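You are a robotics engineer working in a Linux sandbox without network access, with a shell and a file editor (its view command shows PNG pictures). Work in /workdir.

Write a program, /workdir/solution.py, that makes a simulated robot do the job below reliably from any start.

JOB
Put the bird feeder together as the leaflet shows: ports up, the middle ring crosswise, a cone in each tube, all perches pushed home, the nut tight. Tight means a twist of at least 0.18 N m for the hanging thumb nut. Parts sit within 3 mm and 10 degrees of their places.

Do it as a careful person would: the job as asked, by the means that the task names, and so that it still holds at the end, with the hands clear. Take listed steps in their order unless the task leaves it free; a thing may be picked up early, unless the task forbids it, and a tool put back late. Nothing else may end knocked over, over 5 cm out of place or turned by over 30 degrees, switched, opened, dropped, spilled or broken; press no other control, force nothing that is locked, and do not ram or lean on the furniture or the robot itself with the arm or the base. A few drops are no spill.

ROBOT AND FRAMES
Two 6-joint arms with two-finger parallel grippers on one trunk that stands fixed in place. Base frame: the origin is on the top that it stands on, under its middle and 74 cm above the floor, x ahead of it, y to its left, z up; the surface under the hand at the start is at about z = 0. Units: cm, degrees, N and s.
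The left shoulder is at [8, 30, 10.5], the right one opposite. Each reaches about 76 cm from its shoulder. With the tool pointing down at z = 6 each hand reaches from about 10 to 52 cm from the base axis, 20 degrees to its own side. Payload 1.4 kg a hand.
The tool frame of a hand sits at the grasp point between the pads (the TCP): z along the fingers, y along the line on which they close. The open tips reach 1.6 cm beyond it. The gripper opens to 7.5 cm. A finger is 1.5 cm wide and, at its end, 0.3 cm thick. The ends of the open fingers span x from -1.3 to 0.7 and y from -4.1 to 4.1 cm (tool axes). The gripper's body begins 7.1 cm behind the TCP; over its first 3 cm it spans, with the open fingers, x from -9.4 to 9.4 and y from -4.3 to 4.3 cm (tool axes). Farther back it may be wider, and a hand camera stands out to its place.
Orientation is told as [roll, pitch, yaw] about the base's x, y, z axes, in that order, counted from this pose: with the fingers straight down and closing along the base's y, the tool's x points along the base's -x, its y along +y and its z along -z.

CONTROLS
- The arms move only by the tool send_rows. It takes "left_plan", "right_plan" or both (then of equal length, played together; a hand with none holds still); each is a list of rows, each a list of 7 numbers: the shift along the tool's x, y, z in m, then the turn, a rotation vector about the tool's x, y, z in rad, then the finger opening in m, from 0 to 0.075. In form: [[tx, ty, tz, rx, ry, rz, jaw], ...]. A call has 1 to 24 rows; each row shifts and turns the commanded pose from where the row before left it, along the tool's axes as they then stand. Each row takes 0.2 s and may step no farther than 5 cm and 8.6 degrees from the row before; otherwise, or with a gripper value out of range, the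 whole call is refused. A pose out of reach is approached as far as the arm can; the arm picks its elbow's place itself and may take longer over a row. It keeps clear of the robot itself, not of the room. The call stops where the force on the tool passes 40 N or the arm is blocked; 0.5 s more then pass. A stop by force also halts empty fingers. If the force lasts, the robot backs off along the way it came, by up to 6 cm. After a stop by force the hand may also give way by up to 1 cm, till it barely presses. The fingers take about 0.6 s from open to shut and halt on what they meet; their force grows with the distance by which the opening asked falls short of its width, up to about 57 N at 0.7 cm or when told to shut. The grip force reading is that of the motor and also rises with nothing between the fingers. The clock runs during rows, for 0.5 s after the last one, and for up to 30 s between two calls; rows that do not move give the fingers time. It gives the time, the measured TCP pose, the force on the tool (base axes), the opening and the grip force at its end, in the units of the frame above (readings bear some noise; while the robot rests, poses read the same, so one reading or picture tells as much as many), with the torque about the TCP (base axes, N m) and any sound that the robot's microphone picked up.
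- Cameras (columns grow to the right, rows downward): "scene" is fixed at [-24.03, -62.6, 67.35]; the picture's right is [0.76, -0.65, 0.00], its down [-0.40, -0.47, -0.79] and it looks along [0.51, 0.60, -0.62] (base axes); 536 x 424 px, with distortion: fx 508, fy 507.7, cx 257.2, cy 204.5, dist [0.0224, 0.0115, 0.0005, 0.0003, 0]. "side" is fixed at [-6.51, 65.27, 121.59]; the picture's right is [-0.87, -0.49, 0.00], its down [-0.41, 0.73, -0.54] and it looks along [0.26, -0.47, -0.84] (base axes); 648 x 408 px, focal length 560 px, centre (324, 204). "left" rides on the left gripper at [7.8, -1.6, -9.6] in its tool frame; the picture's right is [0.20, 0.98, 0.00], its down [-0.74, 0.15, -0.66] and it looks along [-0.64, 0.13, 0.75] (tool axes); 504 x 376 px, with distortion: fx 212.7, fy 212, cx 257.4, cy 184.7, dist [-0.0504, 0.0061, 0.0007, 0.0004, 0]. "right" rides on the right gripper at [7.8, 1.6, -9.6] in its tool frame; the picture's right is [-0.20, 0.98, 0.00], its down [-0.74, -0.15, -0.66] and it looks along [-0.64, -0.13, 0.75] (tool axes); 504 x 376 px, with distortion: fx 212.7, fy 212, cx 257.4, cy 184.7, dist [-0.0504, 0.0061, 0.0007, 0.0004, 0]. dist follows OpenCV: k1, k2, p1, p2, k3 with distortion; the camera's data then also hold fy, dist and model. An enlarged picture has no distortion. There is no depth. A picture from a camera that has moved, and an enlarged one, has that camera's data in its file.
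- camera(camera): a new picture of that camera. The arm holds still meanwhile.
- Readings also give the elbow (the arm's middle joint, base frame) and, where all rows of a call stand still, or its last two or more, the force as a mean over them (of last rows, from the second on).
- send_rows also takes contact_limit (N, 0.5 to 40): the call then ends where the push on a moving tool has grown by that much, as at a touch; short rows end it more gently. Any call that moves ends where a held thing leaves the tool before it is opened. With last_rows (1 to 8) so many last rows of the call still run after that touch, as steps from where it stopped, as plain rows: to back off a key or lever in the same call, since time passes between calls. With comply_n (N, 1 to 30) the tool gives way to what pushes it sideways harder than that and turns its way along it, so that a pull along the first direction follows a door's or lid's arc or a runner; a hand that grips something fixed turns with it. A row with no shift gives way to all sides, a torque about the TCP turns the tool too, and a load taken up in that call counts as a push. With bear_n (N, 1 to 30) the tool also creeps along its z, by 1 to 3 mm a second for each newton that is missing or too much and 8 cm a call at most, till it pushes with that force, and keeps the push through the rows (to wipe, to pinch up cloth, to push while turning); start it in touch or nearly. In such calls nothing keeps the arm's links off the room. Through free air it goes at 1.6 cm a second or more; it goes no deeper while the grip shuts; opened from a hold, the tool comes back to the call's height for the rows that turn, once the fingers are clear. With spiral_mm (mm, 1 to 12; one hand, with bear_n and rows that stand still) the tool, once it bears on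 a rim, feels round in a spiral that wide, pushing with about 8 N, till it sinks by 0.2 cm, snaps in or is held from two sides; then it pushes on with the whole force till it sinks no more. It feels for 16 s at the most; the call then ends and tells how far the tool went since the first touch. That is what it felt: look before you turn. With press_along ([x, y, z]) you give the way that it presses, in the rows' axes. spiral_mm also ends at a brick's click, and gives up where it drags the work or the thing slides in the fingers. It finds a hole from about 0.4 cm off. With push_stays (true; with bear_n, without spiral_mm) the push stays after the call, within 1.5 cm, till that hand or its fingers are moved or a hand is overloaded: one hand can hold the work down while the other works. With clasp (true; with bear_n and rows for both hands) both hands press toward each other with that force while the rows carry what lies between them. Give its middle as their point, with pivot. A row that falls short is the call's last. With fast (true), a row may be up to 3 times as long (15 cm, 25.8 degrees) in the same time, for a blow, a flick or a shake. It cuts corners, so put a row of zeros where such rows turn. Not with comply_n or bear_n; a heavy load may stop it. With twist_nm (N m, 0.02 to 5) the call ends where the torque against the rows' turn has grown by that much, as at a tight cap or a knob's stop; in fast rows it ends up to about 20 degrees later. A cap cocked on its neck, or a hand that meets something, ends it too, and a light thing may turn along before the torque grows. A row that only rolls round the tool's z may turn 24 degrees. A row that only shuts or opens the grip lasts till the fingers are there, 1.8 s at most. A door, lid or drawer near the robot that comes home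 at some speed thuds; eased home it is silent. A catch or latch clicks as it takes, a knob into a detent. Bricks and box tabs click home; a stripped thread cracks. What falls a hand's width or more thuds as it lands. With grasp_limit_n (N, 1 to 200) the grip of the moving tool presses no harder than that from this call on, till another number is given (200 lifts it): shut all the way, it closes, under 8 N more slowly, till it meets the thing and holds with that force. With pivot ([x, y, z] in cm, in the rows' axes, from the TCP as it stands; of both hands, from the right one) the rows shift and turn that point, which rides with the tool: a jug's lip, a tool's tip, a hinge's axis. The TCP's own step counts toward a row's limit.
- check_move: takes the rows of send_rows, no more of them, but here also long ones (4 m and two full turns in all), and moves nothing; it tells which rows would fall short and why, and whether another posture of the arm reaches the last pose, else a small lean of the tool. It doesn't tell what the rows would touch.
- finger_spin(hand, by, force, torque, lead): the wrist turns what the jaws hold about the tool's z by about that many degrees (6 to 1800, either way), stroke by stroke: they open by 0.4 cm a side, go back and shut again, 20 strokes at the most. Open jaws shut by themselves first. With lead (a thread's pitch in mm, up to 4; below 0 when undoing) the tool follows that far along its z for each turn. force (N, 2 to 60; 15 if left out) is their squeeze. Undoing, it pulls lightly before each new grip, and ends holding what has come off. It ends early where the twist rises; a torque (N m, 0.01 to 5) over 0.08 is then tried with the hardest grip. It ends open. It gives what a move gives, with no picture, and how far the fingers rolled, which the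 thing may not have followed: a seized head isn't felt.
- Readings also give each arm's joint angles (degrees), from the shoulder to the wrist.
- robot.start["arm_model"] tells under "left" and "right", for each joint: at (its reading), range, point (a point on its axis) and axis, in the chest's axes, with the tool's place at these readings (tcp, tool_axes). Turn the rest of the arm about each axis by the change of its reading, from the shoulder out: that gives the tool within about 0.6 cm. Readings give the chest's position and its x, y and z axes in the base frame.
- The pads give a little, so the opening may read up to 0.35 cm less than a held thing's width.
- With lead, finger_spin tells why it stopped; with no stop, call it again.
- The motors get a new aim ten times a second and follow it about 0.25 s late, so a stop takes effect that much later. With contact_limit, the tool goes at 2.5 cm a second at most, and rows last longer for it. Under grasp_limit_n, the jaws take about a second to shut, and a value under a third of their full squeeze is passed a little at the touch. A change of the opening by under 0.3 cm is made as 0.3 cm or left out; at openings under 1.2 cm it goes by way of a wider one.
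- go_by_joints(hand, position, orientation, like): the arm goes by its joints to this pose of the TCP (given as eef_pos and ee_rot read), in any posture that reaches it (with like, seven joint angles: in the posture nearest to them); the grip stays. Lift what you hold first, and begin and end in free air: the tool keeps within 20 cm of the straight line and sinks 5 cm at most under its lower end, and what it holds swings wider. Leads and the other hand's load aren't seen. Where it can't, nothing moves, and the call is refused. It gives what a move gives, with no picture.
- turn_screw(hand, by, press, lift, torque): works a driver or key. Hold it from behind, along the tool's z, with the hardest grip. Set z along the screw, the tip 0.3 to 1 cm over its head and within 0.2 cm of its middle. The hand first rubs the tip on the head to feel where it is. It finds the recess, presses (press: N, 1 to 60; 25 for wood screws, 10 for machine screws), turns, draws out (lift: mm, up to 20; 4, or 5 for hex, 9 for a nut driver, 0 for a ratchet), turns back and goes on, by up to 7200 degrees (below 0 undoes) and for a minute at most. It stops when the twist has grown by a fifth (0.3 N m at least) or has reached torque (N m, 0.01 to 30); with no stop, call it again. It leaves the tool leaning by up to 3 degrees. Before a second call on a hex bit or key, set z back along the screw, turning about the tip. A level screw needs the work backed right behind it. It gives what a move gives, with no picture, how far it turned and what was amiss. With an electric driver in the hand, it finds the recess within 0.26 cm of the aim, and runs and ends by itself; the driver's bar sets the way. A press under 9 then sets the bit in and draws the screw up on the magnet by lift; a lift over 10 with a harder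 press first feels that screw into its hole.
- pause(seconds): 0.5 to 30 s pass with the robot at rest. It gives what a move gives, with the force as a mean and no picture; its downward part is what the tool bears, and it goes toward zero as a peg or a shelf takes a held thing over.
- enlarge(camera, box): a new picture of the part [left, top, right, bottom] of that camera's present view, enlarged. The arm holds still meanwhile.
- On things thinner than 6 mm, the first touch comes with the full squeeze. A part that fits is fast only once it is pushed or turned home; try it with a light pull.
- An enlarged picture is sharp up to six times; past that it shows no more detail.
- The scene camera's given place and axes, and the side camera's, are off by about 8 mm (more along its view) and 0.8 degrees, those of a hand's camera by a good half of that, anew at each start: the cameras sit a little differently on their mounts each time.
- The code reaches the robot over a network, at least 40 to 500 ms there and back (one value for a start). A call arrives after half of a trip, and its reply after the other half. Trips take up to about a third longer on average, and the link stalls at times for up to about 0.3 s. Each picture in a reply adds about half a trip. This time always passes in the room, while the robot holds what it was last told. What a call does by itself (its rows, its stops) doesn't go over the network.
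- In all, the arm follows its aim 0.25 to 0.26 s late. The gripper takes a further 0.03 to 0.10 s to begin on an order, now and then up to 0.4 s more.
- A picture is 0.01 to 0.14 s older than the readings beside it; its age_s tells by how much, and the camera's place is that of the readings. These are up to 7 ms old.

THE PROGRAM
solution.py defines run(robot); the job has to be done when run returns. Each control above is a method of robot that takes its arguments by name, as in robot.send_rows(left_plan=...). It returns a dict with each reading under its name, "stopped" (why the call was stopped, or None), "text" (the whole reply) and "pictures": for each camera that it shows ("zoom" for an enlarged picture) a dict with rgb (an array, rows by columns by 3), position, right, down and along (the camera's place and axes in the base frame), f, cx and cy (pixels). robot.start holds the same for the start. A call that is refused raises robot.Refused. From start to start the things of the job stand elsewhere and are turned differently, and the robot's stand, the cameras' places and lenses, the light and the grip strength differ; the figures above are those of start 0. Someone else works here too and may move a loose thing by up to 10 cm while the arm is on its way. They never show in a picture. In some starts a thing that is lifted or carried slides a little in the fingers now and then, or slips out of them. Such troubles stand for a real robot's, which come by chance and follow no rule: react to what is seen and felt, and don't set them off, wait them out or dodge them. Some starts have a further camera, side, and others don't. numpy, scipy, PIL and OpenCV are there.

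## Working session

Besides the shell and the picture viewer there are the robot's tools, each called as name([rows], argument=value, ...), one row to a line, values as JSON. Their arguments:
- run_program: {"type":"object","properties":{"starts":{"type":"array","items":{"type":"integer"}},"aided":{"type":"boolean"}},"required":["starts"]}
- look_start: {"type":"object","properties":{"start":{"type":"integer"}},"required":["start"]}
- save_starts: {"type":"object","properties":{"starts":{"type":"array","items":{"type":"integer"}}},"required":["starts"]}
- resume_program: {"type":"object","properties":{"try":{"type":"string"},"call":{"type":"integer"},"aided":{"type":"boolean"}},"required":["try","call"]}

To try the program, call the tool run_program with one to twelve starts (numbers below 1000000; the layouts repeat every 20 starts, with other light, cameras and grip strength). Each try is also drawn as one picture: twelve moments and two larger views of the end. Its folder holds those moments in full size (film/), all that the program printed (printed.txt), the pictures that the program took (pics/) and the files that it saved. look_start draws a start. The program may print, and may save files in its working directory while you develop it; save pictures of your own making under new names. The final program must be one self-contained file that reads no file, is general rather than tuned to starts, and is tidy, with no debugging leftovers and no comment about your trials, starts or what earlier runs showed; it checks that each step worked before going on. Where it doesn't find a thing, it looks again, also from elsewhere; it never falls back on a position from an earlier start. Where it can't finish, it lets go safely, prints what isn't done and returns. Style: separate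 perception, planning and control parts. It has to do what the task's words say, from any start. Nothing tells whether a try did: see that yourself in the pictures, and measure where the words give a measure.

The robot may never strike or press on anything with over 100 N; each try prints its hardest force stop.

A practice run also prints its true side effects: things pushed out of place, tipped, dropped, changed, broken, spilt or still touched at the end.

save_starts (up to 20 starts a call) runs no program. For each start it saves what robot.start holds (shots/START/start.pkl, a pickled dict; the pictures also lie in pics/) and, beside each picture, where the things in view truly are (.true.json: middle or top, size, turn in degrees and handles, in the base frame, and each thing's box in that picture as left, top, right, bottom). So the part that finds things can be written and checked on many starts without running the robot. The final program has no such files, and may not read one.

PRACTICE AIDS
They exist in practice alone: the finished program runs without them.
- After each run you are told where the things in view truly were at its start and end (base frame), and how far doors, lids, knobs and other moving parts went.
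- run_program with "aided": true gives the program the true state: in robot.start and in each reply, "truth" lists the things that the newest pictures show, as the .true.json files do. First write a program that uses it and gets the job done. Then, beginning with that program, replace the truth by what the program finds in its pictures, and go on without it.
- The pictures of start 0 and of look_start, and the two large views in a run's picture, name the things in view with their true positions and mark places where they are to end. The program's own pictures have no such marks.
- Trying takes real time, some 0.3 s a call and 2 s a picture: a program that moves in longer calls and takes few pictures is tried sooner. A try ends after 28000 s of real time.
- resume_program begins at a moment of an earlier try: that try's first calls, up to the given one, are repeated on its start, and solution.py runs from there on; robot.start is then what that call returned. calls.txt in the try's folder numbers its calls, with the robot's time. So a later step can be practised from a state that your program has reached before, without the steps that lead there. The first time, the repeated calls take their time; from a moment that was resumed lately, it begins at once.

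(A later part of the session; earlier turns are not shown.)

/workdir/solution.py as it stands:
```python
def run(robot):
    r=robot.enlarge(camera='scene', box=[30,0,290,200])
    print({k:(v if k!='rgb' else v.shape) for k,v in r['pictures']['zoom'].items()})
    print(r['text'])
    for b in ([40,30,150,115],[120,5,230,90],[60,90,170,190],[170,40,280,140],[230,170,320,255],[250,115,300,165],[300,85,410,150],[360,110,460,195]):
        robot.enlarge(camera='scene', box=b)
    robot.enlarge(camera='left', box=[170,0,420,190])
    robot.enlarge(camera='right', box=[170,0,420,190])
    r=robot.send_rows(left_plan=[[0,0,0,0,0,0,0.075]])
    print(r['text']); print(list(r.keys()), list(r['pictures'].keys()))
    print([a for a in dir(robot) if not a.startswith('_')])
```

run_program(starts=[9], aided=true)

```text
start 9: the program ran to its end; ended at 3 s after 12 calls; force stops 0; side effects: none; picture: runs/002_start9/film.png
truly, at the start (base frame, cm): bird feeder base middle [31.0, -8.0, 12.4], turned -90.0 degrees; port ring middle [42.0, 31.2, 1.9], turned -90.0 degrees; yellow seed cone middle [42.2, 13.6, 1.7], turned -90.0 degrees; clear seed tube middle [42.1, 21.0, 2.3], turned -90.0 degrees; wooden perch middle [31.0, -34.6, 2.0], turned -95.0 degrees; wooden perch middle [30.0, -47.0, 2.0], turned -95.0 degrees; port ring middle [32.0, 31.1, 1.9], turned -90.0 degrees; yellow seed cone middle [32.2, 13.5, 1.7], turned -90.0 degrees; clear seed tube middle [32.1, 20.9, 2.3], turned -90.0 degrees; wooden perch middle [26.1, -34.2, 2.0], turned -95.0 degrees; wooden perch middle [25.0, -46.6, 2.0], turned -95.0 degrees; port ring middle [22.0, 31.0, 1.9], turned -90.0 degrees; yellow seed cone middle [22.2, 13.4, 1.7], turned -90.0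 degrees; clear seed tube middle [22.1, 20.8, 2.3], turned -90.0 degrees; wooden perch middle [21.1, -33.8, 2.0], turned -95.0 degrees; wooden perch middle [20.1, -46.2, 2.0], turned -95.0 degrees
truly, at the end (base frame, cm): bird feeder base middle [31.0, -8.0, 12.4], turned -90.0 degrees; port ring middle [42.0, 31.2, 1.9], turned -90.0 degrees; yellow seed cone middle [42.2, 13.6, 1.7], turned -90.0 degrees; clear seed tube middle [42.1, 21.0, 2.3], turned -90.0 degrees; wooden perch middle [31.0, -34.6, 2.0], turned -95.0 degrees; wooden perch middle [30.0, -47.0, 2.0], turned -95.0 degrees; port ring middle [32.0, 31.1, 1.9], turned -90.0 degrees; yellow seed cone middle [32.2, 13.5, 1.7], turned -90.0 degrees; clear seed tube middle [32.1, 20.9, 2.3], turned -90.0 degrees; wooden perch middle [26.1, -34.2, 2.0], turned -95.0 degrees; wooden perch middle [25.0, -46.6, 2.0], turned -95.0 degrees; port ring middle [22.0, 31.0, 1.9], turned -90.0 degrees; yellow seed cone middle [22.2, 13.4, 1.7], turned -90.0 degrees; clear seed tube middle [22.1, 20.8, 2.3], turned -90.0 degrees; wooden perch middle [21.1, -33.8, 2.0], turned -95.0 degrees; wooden perch middle [20.1, -46.2, 2.0], turned -95.0 degrees
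{'position': array([-17.29,  35.22,  90.35]), 'right': array([-0.6329, -0.7742,  0.    ]), 'down': array([-0.6171,  0.5045, -0.6039]), 'along': array([ 0.4675, -0.3822, -0.7971]), 'f': 1179.2, 'cx': 468.0, 'cy': 426.1, 'age_s': 0.087, 'rgb': (421, 536, 3)}
2.07 times; it has an f, cx and cy of its own
time_s: 2.5
left_eef_pos: [39.85, 29.72, 13.2]
left_ee_rot: [-0.3, -0.3, 0.2]
left_force: [0.6, 1.1, -0.5]
left_mean force: [-0.05, 0.08, -0.42]
left_wrist_torque: [0.02, 0.01, 0.01]
left_gripper_width: 7.5
left_gripper_force: 0.0
left_joint angles: [0.3, 24.8, 0.0, 72.7, 82.3, 89.7, 0.5]
left_elbow: [19.11, 29.91, 34.5]
right_eef_pos: [21.1, -51.53, 13.11]
right_ee_rot: [-0.4, 0.2, -0.3]
right_force: [0.2, -0.7, -0.6]
right_mean force: [-0.25, -0.28, -0.13]
right_wrist_torque: [-0.01, 0.01, -0.01]
right_gripper_width: 7.5
right_gripper_force: 0.1
right_joint angles: [-47.6, 3.8, 0.0, 99.3, 76.7, 90.4, -47.3]
right_elbow: [8.5, -32.81, 36.79]
left joints allow a turn about the tool's z of: [120.0, -120.0]
chest position: [0.01, -0.01, 10.49]
chest axes: [[1.0, 0.0, 0.0], [0.0, 1.0, 0.0], [0.0, 0.0, 1.0]]
['stopped', 'text', 'time_s', 'left_eef_pos', 'left_ee_rot', 'left_force', 'left_mean force', 'left_wrist_torque', 'left_gripper_width', 'left_gripper_force', 'left_joint angles', 'left_elbow', 'right_eef_pos', 'right_ee_rot', 'right_force', 'right_mean force', 'right_wrist_torque', 'right_gripper_width', 'right_gripper_force', 'right_joint angles', 'right_elbow', "left joints allow a turn about the tool's z of", 'chest position', 'chest axes', 'truth', 'pictures'] []
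['Refused', 'start']
```

```bash
cd /workdir; ls runs runs/002_start9 runs/002_start9/pics runs/002_start9/film; cat runs/002_start9/calls.txt; cat > dev/montage.py <<'E'
import sys
from PIL import Image, ImageDraw
out=sys.argv[1]; cols=int(sys.argv[2]); fs=sys.argv[3:]
ims=[Image.open(f).convert('RGB') for f in fs]
w=max(i.width for i in ims); h=max(i.height for i in ims)
W=Image.new('RGB',(w*cols,h*((len(ims)+cols-1)//cols)))
for i,im in enumerate(ims):
    W.paste(im,(w*(i%cols),h*(i//cols)))
    ImageDraw.Draw(W).text((w*(i%cols)+2,h*(i//cols)+2),fs[i].split('/')[-1],fill=(255,0,0))
W.save(out)
E
python3 dev/montage.py dev/m.png 3 $(ls runs/002_start9/pics/*zoom.png | head -5)
```

```text
runs:
002_start9

runs/002_start9:
calls.txt
film
film.png
pics
printed.txt
solution.py

runs/002_start9/film:
00_0s.png
01_0s.png
02_0s.png
03_0s.png
04_0s.png
05_0s.png
06_3s.png
07_3s.png
08_3s.png
09_3s.png
10_3s.png
11_3s.png

runs/002_start9/pics:
000_left.json
000_left.png
000_right.json
000_right.png
000_scene.json
000_scene.png
000_side.json
000_side.png
001_zoom.json
001_zoom.png
002_zoom.json
002_zoom.png
003_zoom.json
003_zoom.png
004_zoom.json
004_zoom.png
005_zoom.json
005_zoom.png
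006_zoom.json
006_zoom.png
007_zoom.json
007_zoom.png
008_zoom.json
008_zoom.png
009_zoom.json
009_zoom.png
010_zoom.json
010_zoom.png
011_zoom.json
011_zoom.png
1 0.1 s enlarge
2 0.2 s enlarge
3 0.4 s enlarge
4 0.6 s enlarge
5 0.7 s enlarge
6 0.8 s enlarge
7 1.0 s enlarge
8 1.1 s enlarge
9 1.3 s enlarge
10 1.5 s enlarge
11 1.6 s enlarge
12 2.5 s send_rows
```

View /workdir/dev/m.png

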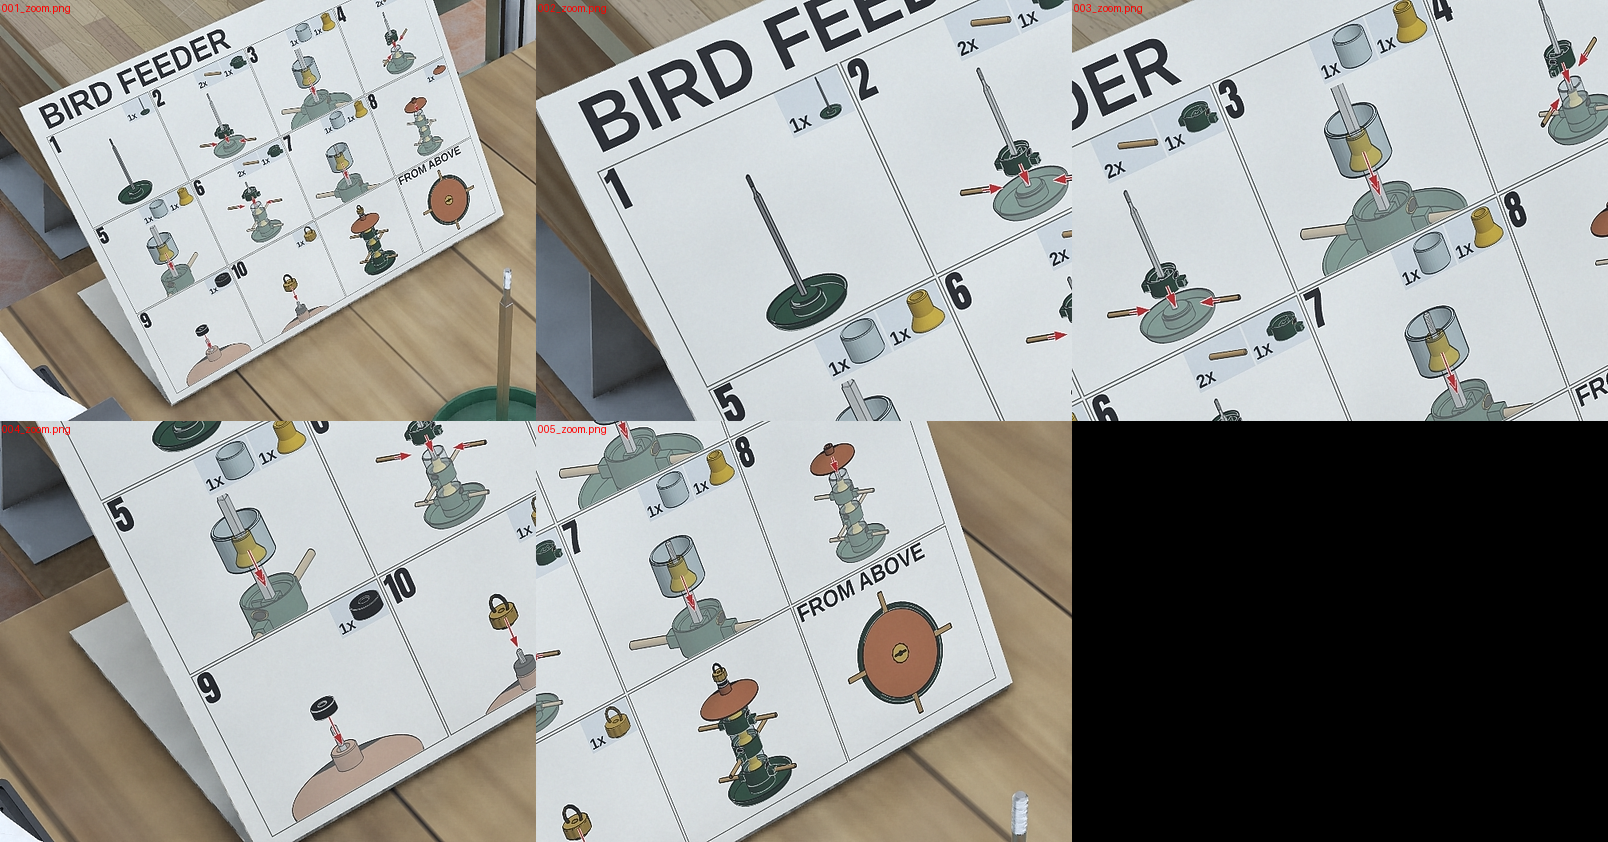

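```bash
cd /workdir; python3 dev/montage.py dev/m.png 3 $(ls runs/002_start9/pics/*zoom.png | tail -6)
```

```text
(no output)
```

View /workdir/dev/m.png

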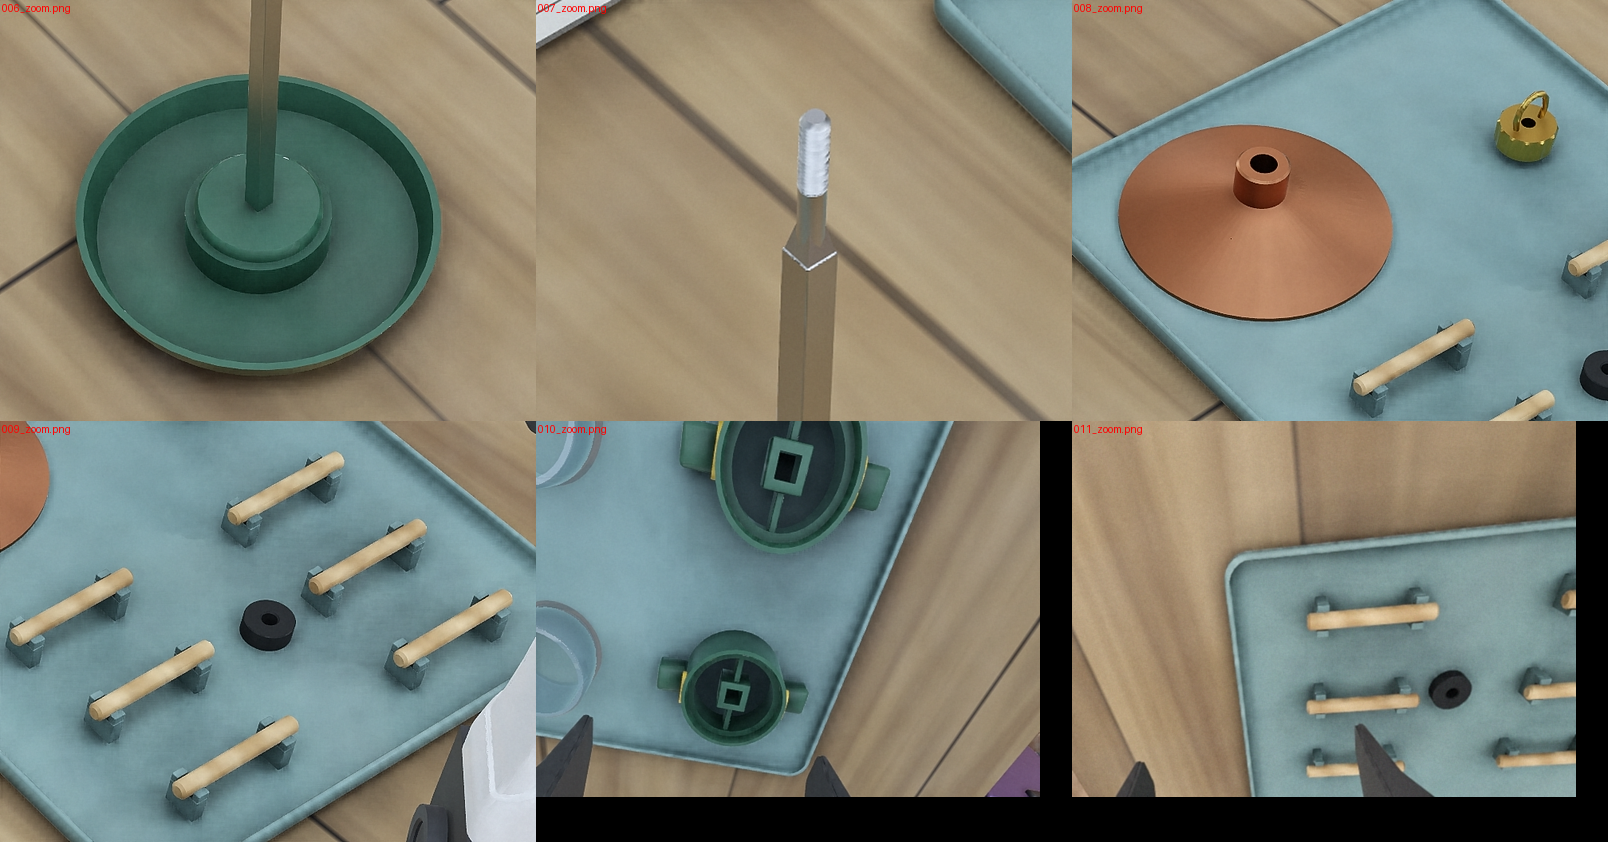

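View /workdir/runs/002_start9/film.png

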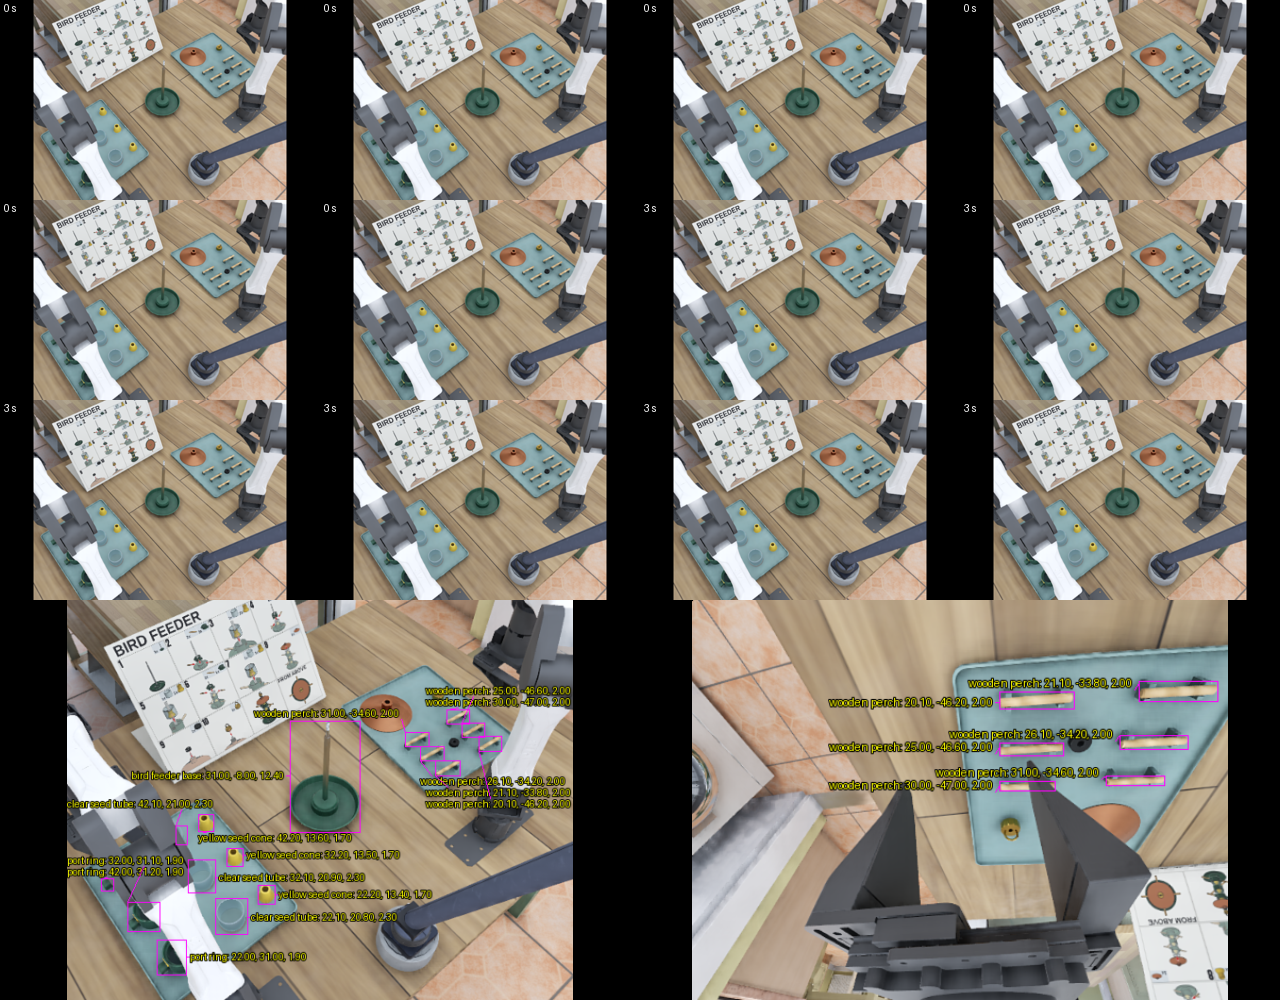

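```bash
cd /workdir
cat > dev/kin.py <<'E'
import numpy as np
from scipy.spatial.transform import Rotation as Rot
def rv(v): return Rot.from_rotvec(v).as_matrix()
def logR(R): return Rot.from_matrix(R).as_rotvec()
DOWN=np.diag([-1.,1,-1])
def Rz(a): return rv([0,0,np.radians(a)])
def Ry(a): return rv([0,np.radians(a),0])
def Rx(a): return rv([np.radians(a),0,0])
def skew(a): return np.array([[0,-a[2],a[1]],[a[2],0,-a[0]],[-a[1],a[0],0]])
class Kin:
    def __init__(s,m,chest):
        idx=[0,1,3,4,5,6]; s.idx=idx
        s.at=np.radians(np.array(m['at'])[idx]); s.rng=np.radians(np.array(m['range'])[idx])
        s.pt=np.array(m['point'])[idx]+chest; a=np.array(m['axis'])[idx]; s.ax=a/np.linalg.norm(a,axis=1)[:,None]
        s.tcp=np.array(m['tcp'])+chest; u,_,v=np.linalg.svd(np.array(m['tool_axes']).T); s.R=u@v
        s.K=[skew(a) for a in s.ax]; s.K2=[k@k for k in s.K]
    def fk(s,q,full=False):
        R=np.eye(3); p=np.zeros(3); P=[];A=[]
        for i in range(6):
            P.append(R@s.pt[i]+p); A.append(R@s.ax[i])
            d=q[i]-s.at[i]; r=np.eye(3)+np.sin(d)*s.K[i]+(1-np.cos(d))*s.K2[i]
            p=p+R@(s.pt[i]-r@s.pt[i]); R=R@r
        if full: return R@s.tcp+p,R@s.R,np.array(P),np.array(A)
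        return R@s.tcp+p,R@s.R
    def jac(s,q):
        p,R,P,A=s.fk(q,True); return np.vstack([np.cross(A,p-P).T,A.T])
    def ik(s,p,R,q0,lim=True,n=60):
        q=np.array(q0,float)
        for _ in range(n):
            pp,RR,P,A=s.fk(q,True)
            e=np.r_[(p-pp)/20,logR(R@RR.T)]
            if np.abs(e).max()<1e-6: break
            J=np.vstack([np.cross(A,pp-P).T/20,A.T])
            d=np.linalg.solve(J.T@J+1e-4*np.eye(6),J.T@e); d*=min(1,0.4/np.abs(d).max())
            q=q+d
            if lim: q=np.clip(q,s.rng[:,0],s.rng[:,1])
        return q,np.linalg.norm(e)
def orient(az,tilt,up=False):
    "fingers point toward azimuth az, tilted from straight down; camera below unless up"
    return Rz(az)@Ry(-tilt)@(Rz(180) if up else np.eye(3))@DOWN
E
cat > dev/reach.py <<'E'
import pickle,sys; sys.path.insert(0,'dev')
from kin import *
d=pickle.load(open('shots/0/start.pkl','rb'))
K={h:Kin(d['arm_model'][h],np.array(d['chest position'])) for h in('left','right')}
k=K['left']
rng=np.random.default_rng(0)
def best(k,p,R):
    b=None
    for t in range(4):
        q0=k.at.copy() if t==0 else k.at+rng.normal(size=6)*np.array([.1,.4,.4,.8,.6,1.2])-np.array([0,0,0,.8,0,0])
        q,e=k.ik(p,R,q0,n=30)
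        if e<1e-3:
            m=np.degrees(min((q-k.rng[:,0]).min(),(k.rng[:,1]-q).min()))
            return m
    return -1
for r in (15,27,34,42,48):
  for z in (3,27):
    print('r',r,'z',z,' az:',*[f'{a:4d}' for a in range(0,181,15)])
    for tilt,up in ((0,0),(25,0),(35,0),(45,0),(60,0),(90,0),(45,1),(60,1),(75,1)):
        row=[best(k,np.array([6+r,30,z]),orient(a,tilt,up)) for a in range(0,181,15)]
        if max(row)>0: print(f'  tilt {tilt:3d} up {up}',*[f'{m:4.0f}' if m>=0 else '   .' for m in row])
E
time python3 dev/reach.py
```

```text
r 15 z 3  az:    0   15   30   45   60   75   90  105  120  135  150  165  180
  tilt   0 up 0   33   33   33   32   32   31   30   28   15    .    .    .    .
  tilt  25 up 0   21   21   22   24   26   29   15    0    .    .    .    .    .
  tilt  35 up 0   15   16   18   21   25   18    2    .    .    .    .    .    .
  tilt  45 up 0    9   10   13   18   21    3    .    .    .    .    .    .    .
  tilt  60 up 0    .    3    9   11    .    .    .    .    .    .    .    .    .
  tilt  45 up 1    .    1    6   14   22   29   24   19   15   11    9    7    7
  tilt  60 up 1    .    .    6   15   25   25   18   12    7    3    0    .    .
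  tilt  75 up 1    .    4   12   21   26   18   10    4    .    .    .    .    .
r 15 z 27  az:    0   15   30   45   60   75   90  105  120  135  150  165  180
  tilt  35 up 0    3    1    .    .    .    .    .    .    .    .    .    .    .
  tilt  45 up 0   12    7    .    .    .    .    .    .    .    .    .    .    .
  tilt  60 up 0   24    9    .    .    .    .    .    .    .    .    .    .    .
r 27 z 3  az:    0   15   30   45   60   75   90  105  120  135  150  165  180
  tilt   0 up 0   33   33   33   34   34   34   35   22    7    .    .    .    .
  tilt  25 up 0   39   39   41   43   45   38   21    5    .    .    .    .    .
  tilt  35 up 0   29   30   33   37   43   31   13    .    .    .    .    .    .
  tilt  45 up 0   19   20   24   31   39   23    4    .    .    .    .    .    .
  tilt  60 up 0    5    6   12   23   28    6    .    .    .    .    .    .    .
  tilt  45 up 1    .    .    .   11   33   37   24   13    4    .    .    .    .
  tilt  60 up 1    .    .    .   13   29   31   15    2    .    .    .    .    .
  tilt  75 up 1    .    .    .    7   15   17    0    .    .    .    .    .    .
r 27 z 27  az:    0   15   30   45   60   75   90  105  120  135  150  165  180
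  tilt  25 up 0    3    2    .    .    .    .    .    .    .    .    .    .    .
  tilt  35 up 0   15   14    9    2    .    .    .    .    .    .    .    .    .
  tilt  45 up 0   27   25   19    8    .    .    .    .    .    .    .    .    .
  tilt  60 up 0   45   43   35   19    .    .    .    .    .    .    .    .    .
  tilt  90 up 0   28   29   25    5    .    .    .    .    .    .    .    .    .
  tilt  45 up 1    .    .    .    7    .    .    .    .    .    .    .    .    .
  tilt  60 up 1    .    .    .   13    .    .    .    .    .    .    .    .    .
  tilt  75 up 1    .    .    .    7    .    .    .    .    .    .    .    .    .
r 34 z 3  az:    0   15   30   45   60   75   90  105  120  135  150  165  180
  tilt   0 up 0   28   28   28   29   30   30   31   20    5    .    .    .    .
  tilt  25 up 0   54   54   56   51   44   36   22    6    .    .    .    .    .
  tilt  35 up 0   43   43   46   51   49   34   16    .    .    .    .    .    .
  tilt  45 up 0   32   33   37   44   45   28    8    .    .    .    .    .    .
  tilt  60 up 0   17   19   24   34   29   16    .    .    .    .    .    .    .
  tilt  45 up 1    .    .    .    .   22   38   21    6    .    .    .    .    .
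  tilt  60 up 1    .    .    .    .   26   31   10    .    .    .    .    .    .
  tilt  75 up 1    .    .    .    .   13   18    .    .    .    .    .    .    .
r 34 z 27  az:    0   15   30   45   60   75   90  105  120  135  150  165  180
  tilt  25 up 0    2    1    .    .    .    .    .    .    .    .    .    .    .
  tilt  35 up 0   18   16   11    3    .    .    .    .    .    .    .    .    .
  tilt  45 up 0   32   30   24   13    .    .    .    .    .    .    .    .    .
  tilt  60 up 0   53   51   44   30    5    .    .    .    .    .    .    .    .
  tilt  90 up 0   33   34   35   15    .    .    .    .    .    .    .    .    .
  tilt  45 up 1    .    .    .    .    2    .    .    .    .    .    .    .    .
  tilt  60 up 1    .    .    .    .    8    .    .    .    .    .    .    .    .
  tilt  75 up 1    .    .    .    .   13    .    .    .    .    .    .    .    .
r 42 z 3  az:    0   15   30   45   60   75   90  105  120  135  150  165  180
  tilt   0 up 0   15   16   16   18   19   21   23   19    3    .    .    .    .
  tilt  25 up 0   56   55   51   46   38   30   20    7    .    .    .    .    .
  tilt  35 up 0   61   62   65   57   45   31   17    1    .    .    .    .    .
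  tilt  45 up 0   50   51   55   53   46   32   12    .    .    .    .    .    .
  tilt  60 up 0   34   36   41   40   31   24    .    .    .    .    .    .    .
  tilt  90 up 0    .    .    .    1    5    .    .    .    .    .    .    .    .
  tilt  45 up 1    .    .    .    .   15   34   12    .    .    .    .    .    .
  tilt  60 up 1    .    .    .    .   14   29    .    .    .    .    .    .    .
  tilt  75 up 1    .    .    .    .    6   15    .    .    .    .    .    .    .
r 42 z 27  az:    0   15   30   45   60   75   90  105  120  135  150  165  180
  tilt  35 up 0   14   12    5    .    .    .    .    .    .    .    .    .    .
  tilt  45 up 0   32   30   24   11    .    .    .    .    .    .    .    .    .
  tilt  60 up 0   58   56   49   35    8    .    .    .    .    .    .    .    .
  tilt  90 up 0   42   44   41   22    5    .    .    .    .    .    .    .    .
  tilt  45 up 1    .    .    .    .    3    .    .    .    .    .    .    .    .
  tilt  60 up 1    .    .    .    .   14    .    .    .    .    .    .    .    .
  tilt  75 up 1    .    .    .    .    6    .    .    .    .    .    .    .    .
r 48 z 3  az:    0   15   30   45   60   75   90  105  120  135  150  165  180
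  tilt   0 up 0    .    .    .    .    1    7   11   14    3    .    .    .    .
  tilt  25 up 0   49   48   44   38   30   20    8    .    .    .    .    .    .
  tilt  35 up 0   67   65   60   51   38   23    4    .    .    .    .    .    .
  tilt  45 up 0   65   67   63   53   46   25    .    .    .    .    .    .    .
  tilt  60 up 0   49   50   55   41   32   25    .    .    .    .    .    .    .
  tilt  90 up 0    .    0    4   10    8    .    .    .    .    .    .    .    .
  tilt  45 up 1    .    .    .    .   11   27    .    .    .    .    .    .    .
  tilt  60 up 1    .    .    .    .    8   26    .    .    .    .    .    .    .
  tilt  75 up 1    .    .    .    .    .   14    .    .    .    .    .    .    .
r 48 z 27  az:    0   15   30   45   60   75   90  105  120  135  150  165  180
  tilt  45 up 0   28   25   16    .    .    .    .    .    .    .    .    .    .
  tilt  60 up 0   58   56   48   33    .    .    .    .    .    .    .    .    .
  tilt  90 up 0   53   55   44   25    8    .    .    .    .    .    .    .    .
  tilt  60 up 1    .    .    .    .    8    .    .    .    .    .    .    .    .
real	0m19.659s
user	0m19.589s
sys	0m0.078s
```

```bash
cd /workdir
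cat > dev/lib0.py <<'E'
import pickle, time
class Arm:
    def __init__(s,robot,h,log):
        s.r=robot; s.h=h; s.log=log; st=robot.start
        s.k=Kin(st['arm_model'][h],np.array(st['chest position'])); s.upd(st); s.cp,s.cR=s.p.copy(),s.R.copy(); s.jaw=0.075
    def upd(s,d):
        s.d=d; s.p=np.array(d[s.h+'_eef_pos']); s.R=Rot.from_euler('xyz',d[s.h+'_ee_rot'],degrees=True).as_matrix()@DOWN
    def rows(s,p,R,step=3.,ang=6.,n=None):
        w=logR(s.cR.T@R); n=n or max(1,int(np.ceil(max(np.linalg.norm(p-s.cp)/step,np.degrees(np.linalg.norm(w))/ang))))
        out=[];Rc=s.cR
        for i in range(n):
            out.append([*(Rc.T@(p-s.cp)/n/100),*(w/n),s.jaw]); Rc=Rc@rv(w/n)
        return [[float(x) for x in r] for r in out]
    def go(s,p,R=None,step=3.,ang=6.,n=None,tag='',still=0,**kw):
        p=np.array(p,float); R=s.cR if R is None else R
        rows=s.rows(p,R,step,ang,n)+[[0,0,0,0,0,0,s.jaw]]*still
        for i in range(0,len(rows),24):
            d=s.r.send_rows(**{s.h+'_plan':rows[i:i+24]},**kw); s.upd(d)
            if d['stopped']: print('STOP',d['stopped']); break
        s.cp,s.cR=p,R
        s.log.append(dict(kind='move',h=s.h,tag=tag,cp=p,cR=R,p=s.p,R=s.R,d={k:v for k,v in d.items() if k!='pictures'}))
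        return d
    def look(s,tag='',box=None,cam=None):
        cam=cam or s.h
        d=s.r.camera(camera=cam) if box is None else s.r.enlarge(camera=cam,box=[int(b) for b in box])
        s.log.append(dict(kind='pic',h=s.h,cam=cam,tag=tag,box=box,p=s.p,R=s.R,d=d)); 
        return list(d['pictures'].values())[0]
def proj(c,P):
    v=np.array(P)-c['position']; z=v@c['along']; x=v@c['right']/z; y=v@c['down']/z
    if 'dist' in c:
        k=c['dist']; r2=x*x+y*y; f=1+k[0]*r2+k[1]*r2*r2
        x,y=x*f+2*k[2]*x*y+k[3]*(r2+2*x*x),y*f+k[2]*(r2+2*y*y)+2*k[3]*x*y
    return np.stack([c['f']*x+c['cx'],c.get('fy',c['f'])*y+c['cy']],-1)
def boxat(c,P,z):
    u,v=proj(c,P); H,W=c['rgb'].shape[:2]; w,h=W/z/2,H/z/2
    u=np.clip(u,w,W-w); v=np.clip(v,h,H-h); return [u-w,v-h,u+w,v+h]
E
cat > dev/e1.py <<'E'
def run(robot):
    log=[]; L=Arm(robot,'left',log); Rr=Arm(robot,'right',log)
    t0=time.time()
    L.go([35,25,22],orient(-10,30))
    L.go([28,8,28],orient(-45,40))
    L.look('base')
    for ax in range(3):
        for sg in (1,-1):
            for i in range(12):
                p=L.cp.copy(); p[ax]+=0.1*sg; d=L.go(p,tag='small')
                print(ax,(L.cp).round(2),(L.p-L.cp).round(2),np.degrees(logR(L.R@L.cR.T)).round(2),d['left_joint angles'],d['left_force'])
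    print('real',time.time()-t0, d['time_s'])
    c=L.look('tip'); L.look('tipz',boxat(c,[31,-3,23],3))
    L.go([27,7,12],orient(-55,35)); c=L.look('base'); L.look('basez',boxat(c,[31,-3,2],2.5))
    L.go([35,22,14],orient(-10,10))
    L.go([42,36.6,8],orient(0,0)); c=L.look('ringtop'); L.look('ringz',boxat(c,[34.1,35,2],2.5))
    L.go([42,23,8],orient(0,0)); c=L.look('tubetop'); L.look('tubez',boxat(c,[34.1,24.8,2],2.5)); L.look('conez',boxat(c,[34.1,17.4,2],3))
    L.go([34,29,9],orient(60,25)); c=L.look('side'); 
    for P in ([34.1,35,2],[34.1,24.8,2],[44.1,35,2]): L.look('z',boxat(c,P,4))
    L.go([38,18,9],orient(-20,35)); c=L.look('side'); 
    for P in ([44.1,17.4,2],[44.1,24.8,2]): L.look('z',boxat(c,P,5))
    print('real',time.time()-t0)
    pickle.dump(log,open('log.pkl','wb'))
E
cat dev/kin.py dev/lib0.py dev/e1.py > solution.py
```

```text
(no output)
```

run_program(starts=[0], aided=true)

```text
start 0: the program ran to its end; ended at 80 s after 97 calls; force stops 0; side effects: none; picture: runs/003_start0/film.png
truly, at the start (base frame, cm): bird feeder base middle [31.0, -3.0, 12.4], turned -90.0 degrees; port ring middle [44.1, 35.0, 1.9], turned -90.0 degrees; yellow seed cone middle [44.1, 17.4, 1.7], turned -90.0 degrees; clear seed tube middle [44.1, 24.8, 2.3], turned -90.0 degrees; wooden perch middle [30.4, -27.3, 2.0], turned -90.0 degrees; wooden perch middle [30.4, -39.7, 2.0], turned -90.0 degrees; port ring middle [34.1, 35.0, 1.9], turned -90.0 degrees; yellow seed cone middle [34.1, 17.4, 1.7], turned -90.0 degrees; clear seed tube middle [34.1, 24.8, 2.3], turned -90.0 degrees; wooden perch middle [25.4, -27.3, 2.0], turned -90.0 degrees; wooden perch middle [25.4, -39.7, 2.0], turned -90.0 degrees; port ring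 middle [24.1, 35.0, 1.9], turned -90.0 degrees; yellow seed cone middle [24.1, 17.4, 1.7], turned -90.0 degrees; clear seed tube middle [24.1, 24.8, 2.3], turned -90.0 degrees; wooden perch middle [20.4, -27.3, 2.0], turned -90.0 degrees; wooden perch middle [20.4, -39.7, 2.0], turned -90.0 degrees
truly, at the end (base frame, cm): bird feeder base middle [31.0, -3.0, 12.4], turned -90.0 degrees; port ring middle [44.1, 35.0, 1.9], turned -90.0 degrees; yellow seed cone middle [44.1, 17.4, 1.7], turned -90.0 degrees; clear seed tube middle [44.1, 24.8, 2.3], turned -90.0 degrees; wooden perch middle [30.4, -27.3, 2.0], turned -90.0 degrees; wooden perch middle [30.4, -39.7, 2.0], turned -90.0 degrees; port ring middle [34.1, 35.0, 1.9], turned -90.0 degrees; yellow seed cone middle [34.1, 17.4, 1.7], turned -90.0 degrees; clear seed tube middle [34.1, 24.8, 2.3], turned -90.0 degrees; wooden perch middle [25.4, -27.3, 2.0], turned -90.0 degrees; wooden perch middle [25.4, -39.7, 2.0], turned -90.0 degrees; port ring middle [24.1, 35.0, 1.9], turned -90.0 degrees; yellow seed cone middle [24.1, 17.4, 1.7], turned -90.0 degrees; clear seed tube middle [24.1, 24.8, 2.3], turned -90.0 degrees; wooden perch middle [20.4, -27.3, 2.0], turned -90.0 degrees; wooden perch middle [20.4, -39.7, 2.0], turned -90.0 degrees
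0.08 -0.08 -0.01] [-0.37 -0.05 -0.19] [44.8, -10.0, 0.0, 82.6, 67.1, 89.6, -0.2] [-2.4, 2.6, -3.3]
2 [28.   8.  28.5] [ 0.09 -0.01 -0.04] [-0.37 -0.05 -0.09] [44.7, -9.9, 0.0, 82.3, 67.3, 89.6, -0.2] [-1.6, 0.9, -3.3]
2 [28.   8.  28.6] [ 0.05 -0.06 -0.08] [-0.37 -0.05 -0.19] [44.8, -9.8, 0.0, 82.0, 67.5, 89.6, -0.2] [-1.5, 1.4, -3.0]
2 [28.   8.  28.7] [-0.01 -0.09 -0.11] [-0.37 -0.05 -0.29] [44.9, -9.7, 0.0, 81.8, 67.6, 89.6, -0.1] [-1.5, 1.8, -3.4]
2 [28.   8.  28.8] [ 0.02 -0.06 -0.16] [-0.37 -0.05 -0.19] [44.9, -9.7, 0.0, 81.6, 67.8, 89.6, -0.1] [-1.8, 1.8, -3.8]
2 [28.   8.  28.9] [ 0.04  0.01 -0.09] [-0.37 -0.05 -0.09] [44.8, -9.6, 0.0, 81.1, 68.2, 89.6, -0.1] [-2.0, 2.4, -4.0]
2 [28.  8. 29.] [-0.04 -0.02 -0.03] [-0.37 -0.05 -0.19] [44.9, -9.4, 0.0, 80.5, 68.6, 89.6, -0.1] [-2.2, 1.8, -4.2]
2 [28.   8.  29.1] [-0.01  0.01 -0.06] [-0.37 -0.05 -0.19] [44.8, -9.3, 0.0, 80.3, 68.7, 89.6, -0.1] [-1.3, 2.5, -3.7]
2 [28.   8.  29.2] [-0.04  0.   -0.11] [-0.37 -0.05 -0.19] [44.8, -9.2, 0.0, 80.0, 69.0, 89.6, -0.1] [-2.9, 1.8, -6.3]
2 [28.   8.  29.1] [-0.1   0.02 -0.13] [-0.16  0.16 -0.19] [44.9, -9.3, 0.0, 80.3, 69.0, 89.6, -0.1] [1.7, -0.9, 2.9]
2 [28.  8. 29.] [-0.11  0.03 -0.17] [-0.02  0.3  -0.19] [44.9, -9.3, 0.0, 80.5, 69.0, 89.6, -0.1] [1.9, -0.6, 2.6]
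2 [28.   8.  28.9] [-0.11  0.03 -0.07] [-0.02  0.3  -0.19] [44.9, -9.3, 0.0, 80.5, 69.0, 89.6, -0.1] [1.0, -0.2, 1.9]
2 [28.   8.  28.8] [-0.12 -0.01 -0.09] [ 0.05  0.37 -0.29] [45.0, -9.3, 0.0, 80.8, 68.8, 89.7, -0.1] [1.8, -1.3, 3.0]
2 [28.   8.  28.7] [-0.12 -0.05 -0.17] [ 0.12  0.45 -0.29] [45.1, -9.4, 0.0, 81.3, 68.5, 89.7, 0.0] [2.8, -1.0, 3.1]
2 [28.   8.  28.6] [-0.19  0.08 -0.17] [ 0.19  0.52 -0.19] [45.0, -9.7, 0.0, 81.8, 68.3, 89.7, 0.0] [2.0, -2.2, 4.6]
2 [28.   8.  28.5] [-0.18  0.   -0.14] [ 0.12  0.45 -0.29] [45.1, -9.8, 0.0, 82.1, 68.0, 89.7, 0.0] [0.2, -0.2, 0.6]
2 [28.   8.  28.4] [-0.16 -0.05 -0.06] [ 0.05  0.37 -0.29] [45.1, -9.8, 0.0, 82.2, 67.9, 89.7, 0.0] [1.5, 0.7, 3.3]
2 [28.   8.  28.3] [-0.14  0.03 -0.11] [ 0.12  0.45 -0.19] [45.0, -9.9, 0.0, 82.7, 67.7, 89.7, 0.0] [2.4, -2.6, 4.2]
2 [28.   8.  28.2] [-0.15  0.   -0.11] [ 0.12  0.45 -0.19] [45.1, -10.0, 0.0, 83.0, 67.5, 89.7, 0.0] [1.2, -1.5, 3.9]
2 [28.   8.  28.1] [-0.07  0.   -0.05] [ 0.05  0.38 -0.09] [45.0, -10.0, 0.0, 83.1, 67.2, 89.7, 0.0] [1.6, -1.4, 2.5]
2 [28.  8. 28.] [-0.03  0.05 -0.16] [0.12 0.45 0.01] [44.8, -10.1, 0.0, 83.7, 66.9, 89.7, 0.0] [1.7, -1.3, 3.6]
real 52.40370011329651 63.2
real 70.41075706481934
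```

```bash
cd /workdir; head -50 runs/003_start0/printed.txt | awk 'NR%2==1'; ls runs/003_start0 ; python3 dev/montage.py dev/m.png 3 $(ls runs/003_start0/pics/*.png | grep -v 000_ | head -9);  python3 dev/montage.py dev/m2.png 3 $(ls runs/003_start0/pics/*.png | grep -v 000_ | tail -n +10)
```

```text
0 [28.1  8.  28. ] [ 0.05 -0.09  0.07] [-0.29  0.14  0.24] [44.8, -10.0, 0.0, 83.2, 66.6, 89.8, 0.2] [-1.0, -0.3, 0.5]
0 [28.3  8.  28. ] [-0.02  0.07 -0.03] [-0.09  0.23  0.41] [44.4, -9.9, 0.0, 83.4, 66.6, 89.7, 0.0] [-1.0, -0.4, 1.1]
0 [28.5  8.  28. ] [-0.    0.16 -0.16] [0.05 0.38 0.51] [44.0, -9.7, 0.0, 83.5, 66.6, 89.5, -0.3] [-3.9, 1.0, -4.8]
0 [28.7  8.  28. ] [-0.04  0.14 -0.14] [0.1  0.32 0.57] [43.7, -9.5, 0.0, 83.2, 66.5, 89.4, -0.5] [-2.2, 0.9, -3.5]
0 [28.9  8.  28. ] [-0.07  0.11 -0.17] [0.1  0.32 0.47] [43.5, -9.2, 0.0, 83.1, 66.4, 89.2, -0.7] [-2.0, 0.3, -3.3]
0 [29.1  8.  28. ] [-0.16  0.17 -0.2 ] [0.1  0.32 0.47] [43.2, -9.1, 0.0, 83.1, 66.3, 89.0, -0.9] [-2.2, 0.5, -2.0]
0 [29.1  8.  28. ] [-0.1   0.09 -0.11] [0.03 0.25 0.37] [43.2, -8.9, 0.0, 82.8, 66.3, 89.0, -1.0] [-0.1, 0.1, 1.6]
0 [28.9  8.  28. ] [-0.07 -0.01 -0.2 ] [0.1  0.32 0.07] [43.6, -9.0, 0.0, 82.9, 66.4, 89.0, -1.0] [1.3, -1.2, 1.4]
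0 [28.7  8.  28. ] [-0.07  0.04 -0.23] [ 0.16  0.27 -0.06] [43.8, -9.4, 0.0, 83.4, 66.3, 89.1, -0.9] [2.0, 0.0, 1.9]
0 [28.5  8.  28. ] [ 0.02  0.03 -0.17] [ 0.03  0.25 -0.23] [44.0, -9.6, 0.0, 83.5, 66.4, 89.1, -0.9] [0.8, 1.0, -1.2]
0 [28.3  8.  28. ] [ 0.05  0.   -0.11] [-0.04  0.18 -0.23] [44.2, -9.9, 0.0, 83.6, 66.4, 89.2, -0.7] [2.4, -1.5, 3.3]
0 [28.1  8.  28. ] [ 0.1  -0.01 -0.1 ] [-0.04  0.18 -0.33] [44.5, -10.1, 0.0, 83.7, 66.4, 89.4, -0.5] [1.8, 0.2, -3.1]
1 [28.   8.1 28. ] [ 0.15 -0.05  0.12] [-0.3   0.02 -0.09] [44.6, -10.2, 0.0, 83.4, 66.6, 89.5, -0.2] [-1.7, 1.2, -2.7]
1 [28.   8.3 28. ] [ 0.11 -0.07  0.06] [-0.23  0.09  0.11] [44.3, -10.5, 0.0, 83.8, 66.6, 89.5, -0.3] [1.0, -2.3, 2.7]
1 [28.   8.5 28. ] [ 0.2  -0.02  0.  ] [-0.16  0.16  0.41] [43.9, -10.7, 0.0, 84.1, 66.6, 89.4, -0.4] [0.8, -1.0, 1.7]
1 [28.   8.7 28. ] [ 0.13  0.01 -0.08] [-0.11  0.11  0.57] [43.6, -11.2, 0.0, 84.6, 66.6, 89.3, -0.6] [1.5, -2.9, 4.1]
1 [28.   8.9 28. ] [ 0.13  0.   -0.09] [-0.11  0.11  0.47] [43.3, -11.5, 0.0, 84.9, 66.6, 89.1, -0.9] [1.0, -2.3, 2.6]
1 [28.   9.1 28. ] [ 0.16 -0.05 -0.04] [-0.18  0.04  0.47] [42.9, -11.7, 0.0, 84.9, 66.7, 88.9, -1.1] [-0.5, -0.5, -1.9]
1 [28.   9.1 28. ] [0.06 0.02 0.  ] [-0.18  0.04  0.37] [42.9, -11.9, 0.0, 84.9, 66.8, 88.8, -1.2] [0.4, -0.6, 0.3]
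1 [28.   8.9 28. ] [0.06 0.05 0.05] [-0.2  -0.09  0.24] [43.2, -11.7, 0.0, 84.7, 66.8, 88.9, -1.2] [-0.6, 1.1, -2.1]
1 [28.   8.7 28. ] [0.1  0.05 0.07] [-0.2  -0.09  0.04] [43.4, -11.3, 0.0, 84.4, 66.8, 88.9, -1.2] [-1.4, 1.1, -0.3]
1 [28.   8.5 28. ] [-0.02  0.06 -0.03] [-0.11  0.11 -0.23] [43.9, -11.1, 0.0, 84.4, 66.8, 89.0, -1.0] [-0.1, 1.9, -1.6]
1 [28.   8.3 28. ] [ 0.07  0.04 -0.02] [-0.04  0.18 -0.33] [44.1, -10.6, 0.0, 83.9, 66.8, 89.2, -0.8] [-0.9, 3.4, -3.0]
1 [28.   8.1 28. ] [-0.05  0.07 -0.2 ] [ 0.1   0.32 -0.33] [44.6, -10.5, 0.0, 84.2, 66.6, 89.4, -0.5] [0.9, 0.4, 2.2]
2 [28.   8.  28.1] [ 0.04  0.01 -0.13] [-0.09  0.23 -0.29] [44.7, -10.2, 0.0, 83.7, 66.7, 89.5, -0.3] [-2.3, 2.6, -5.3]
calls.txt
film
film.png
log.pkl
pics
printed.txt
solution.py
```

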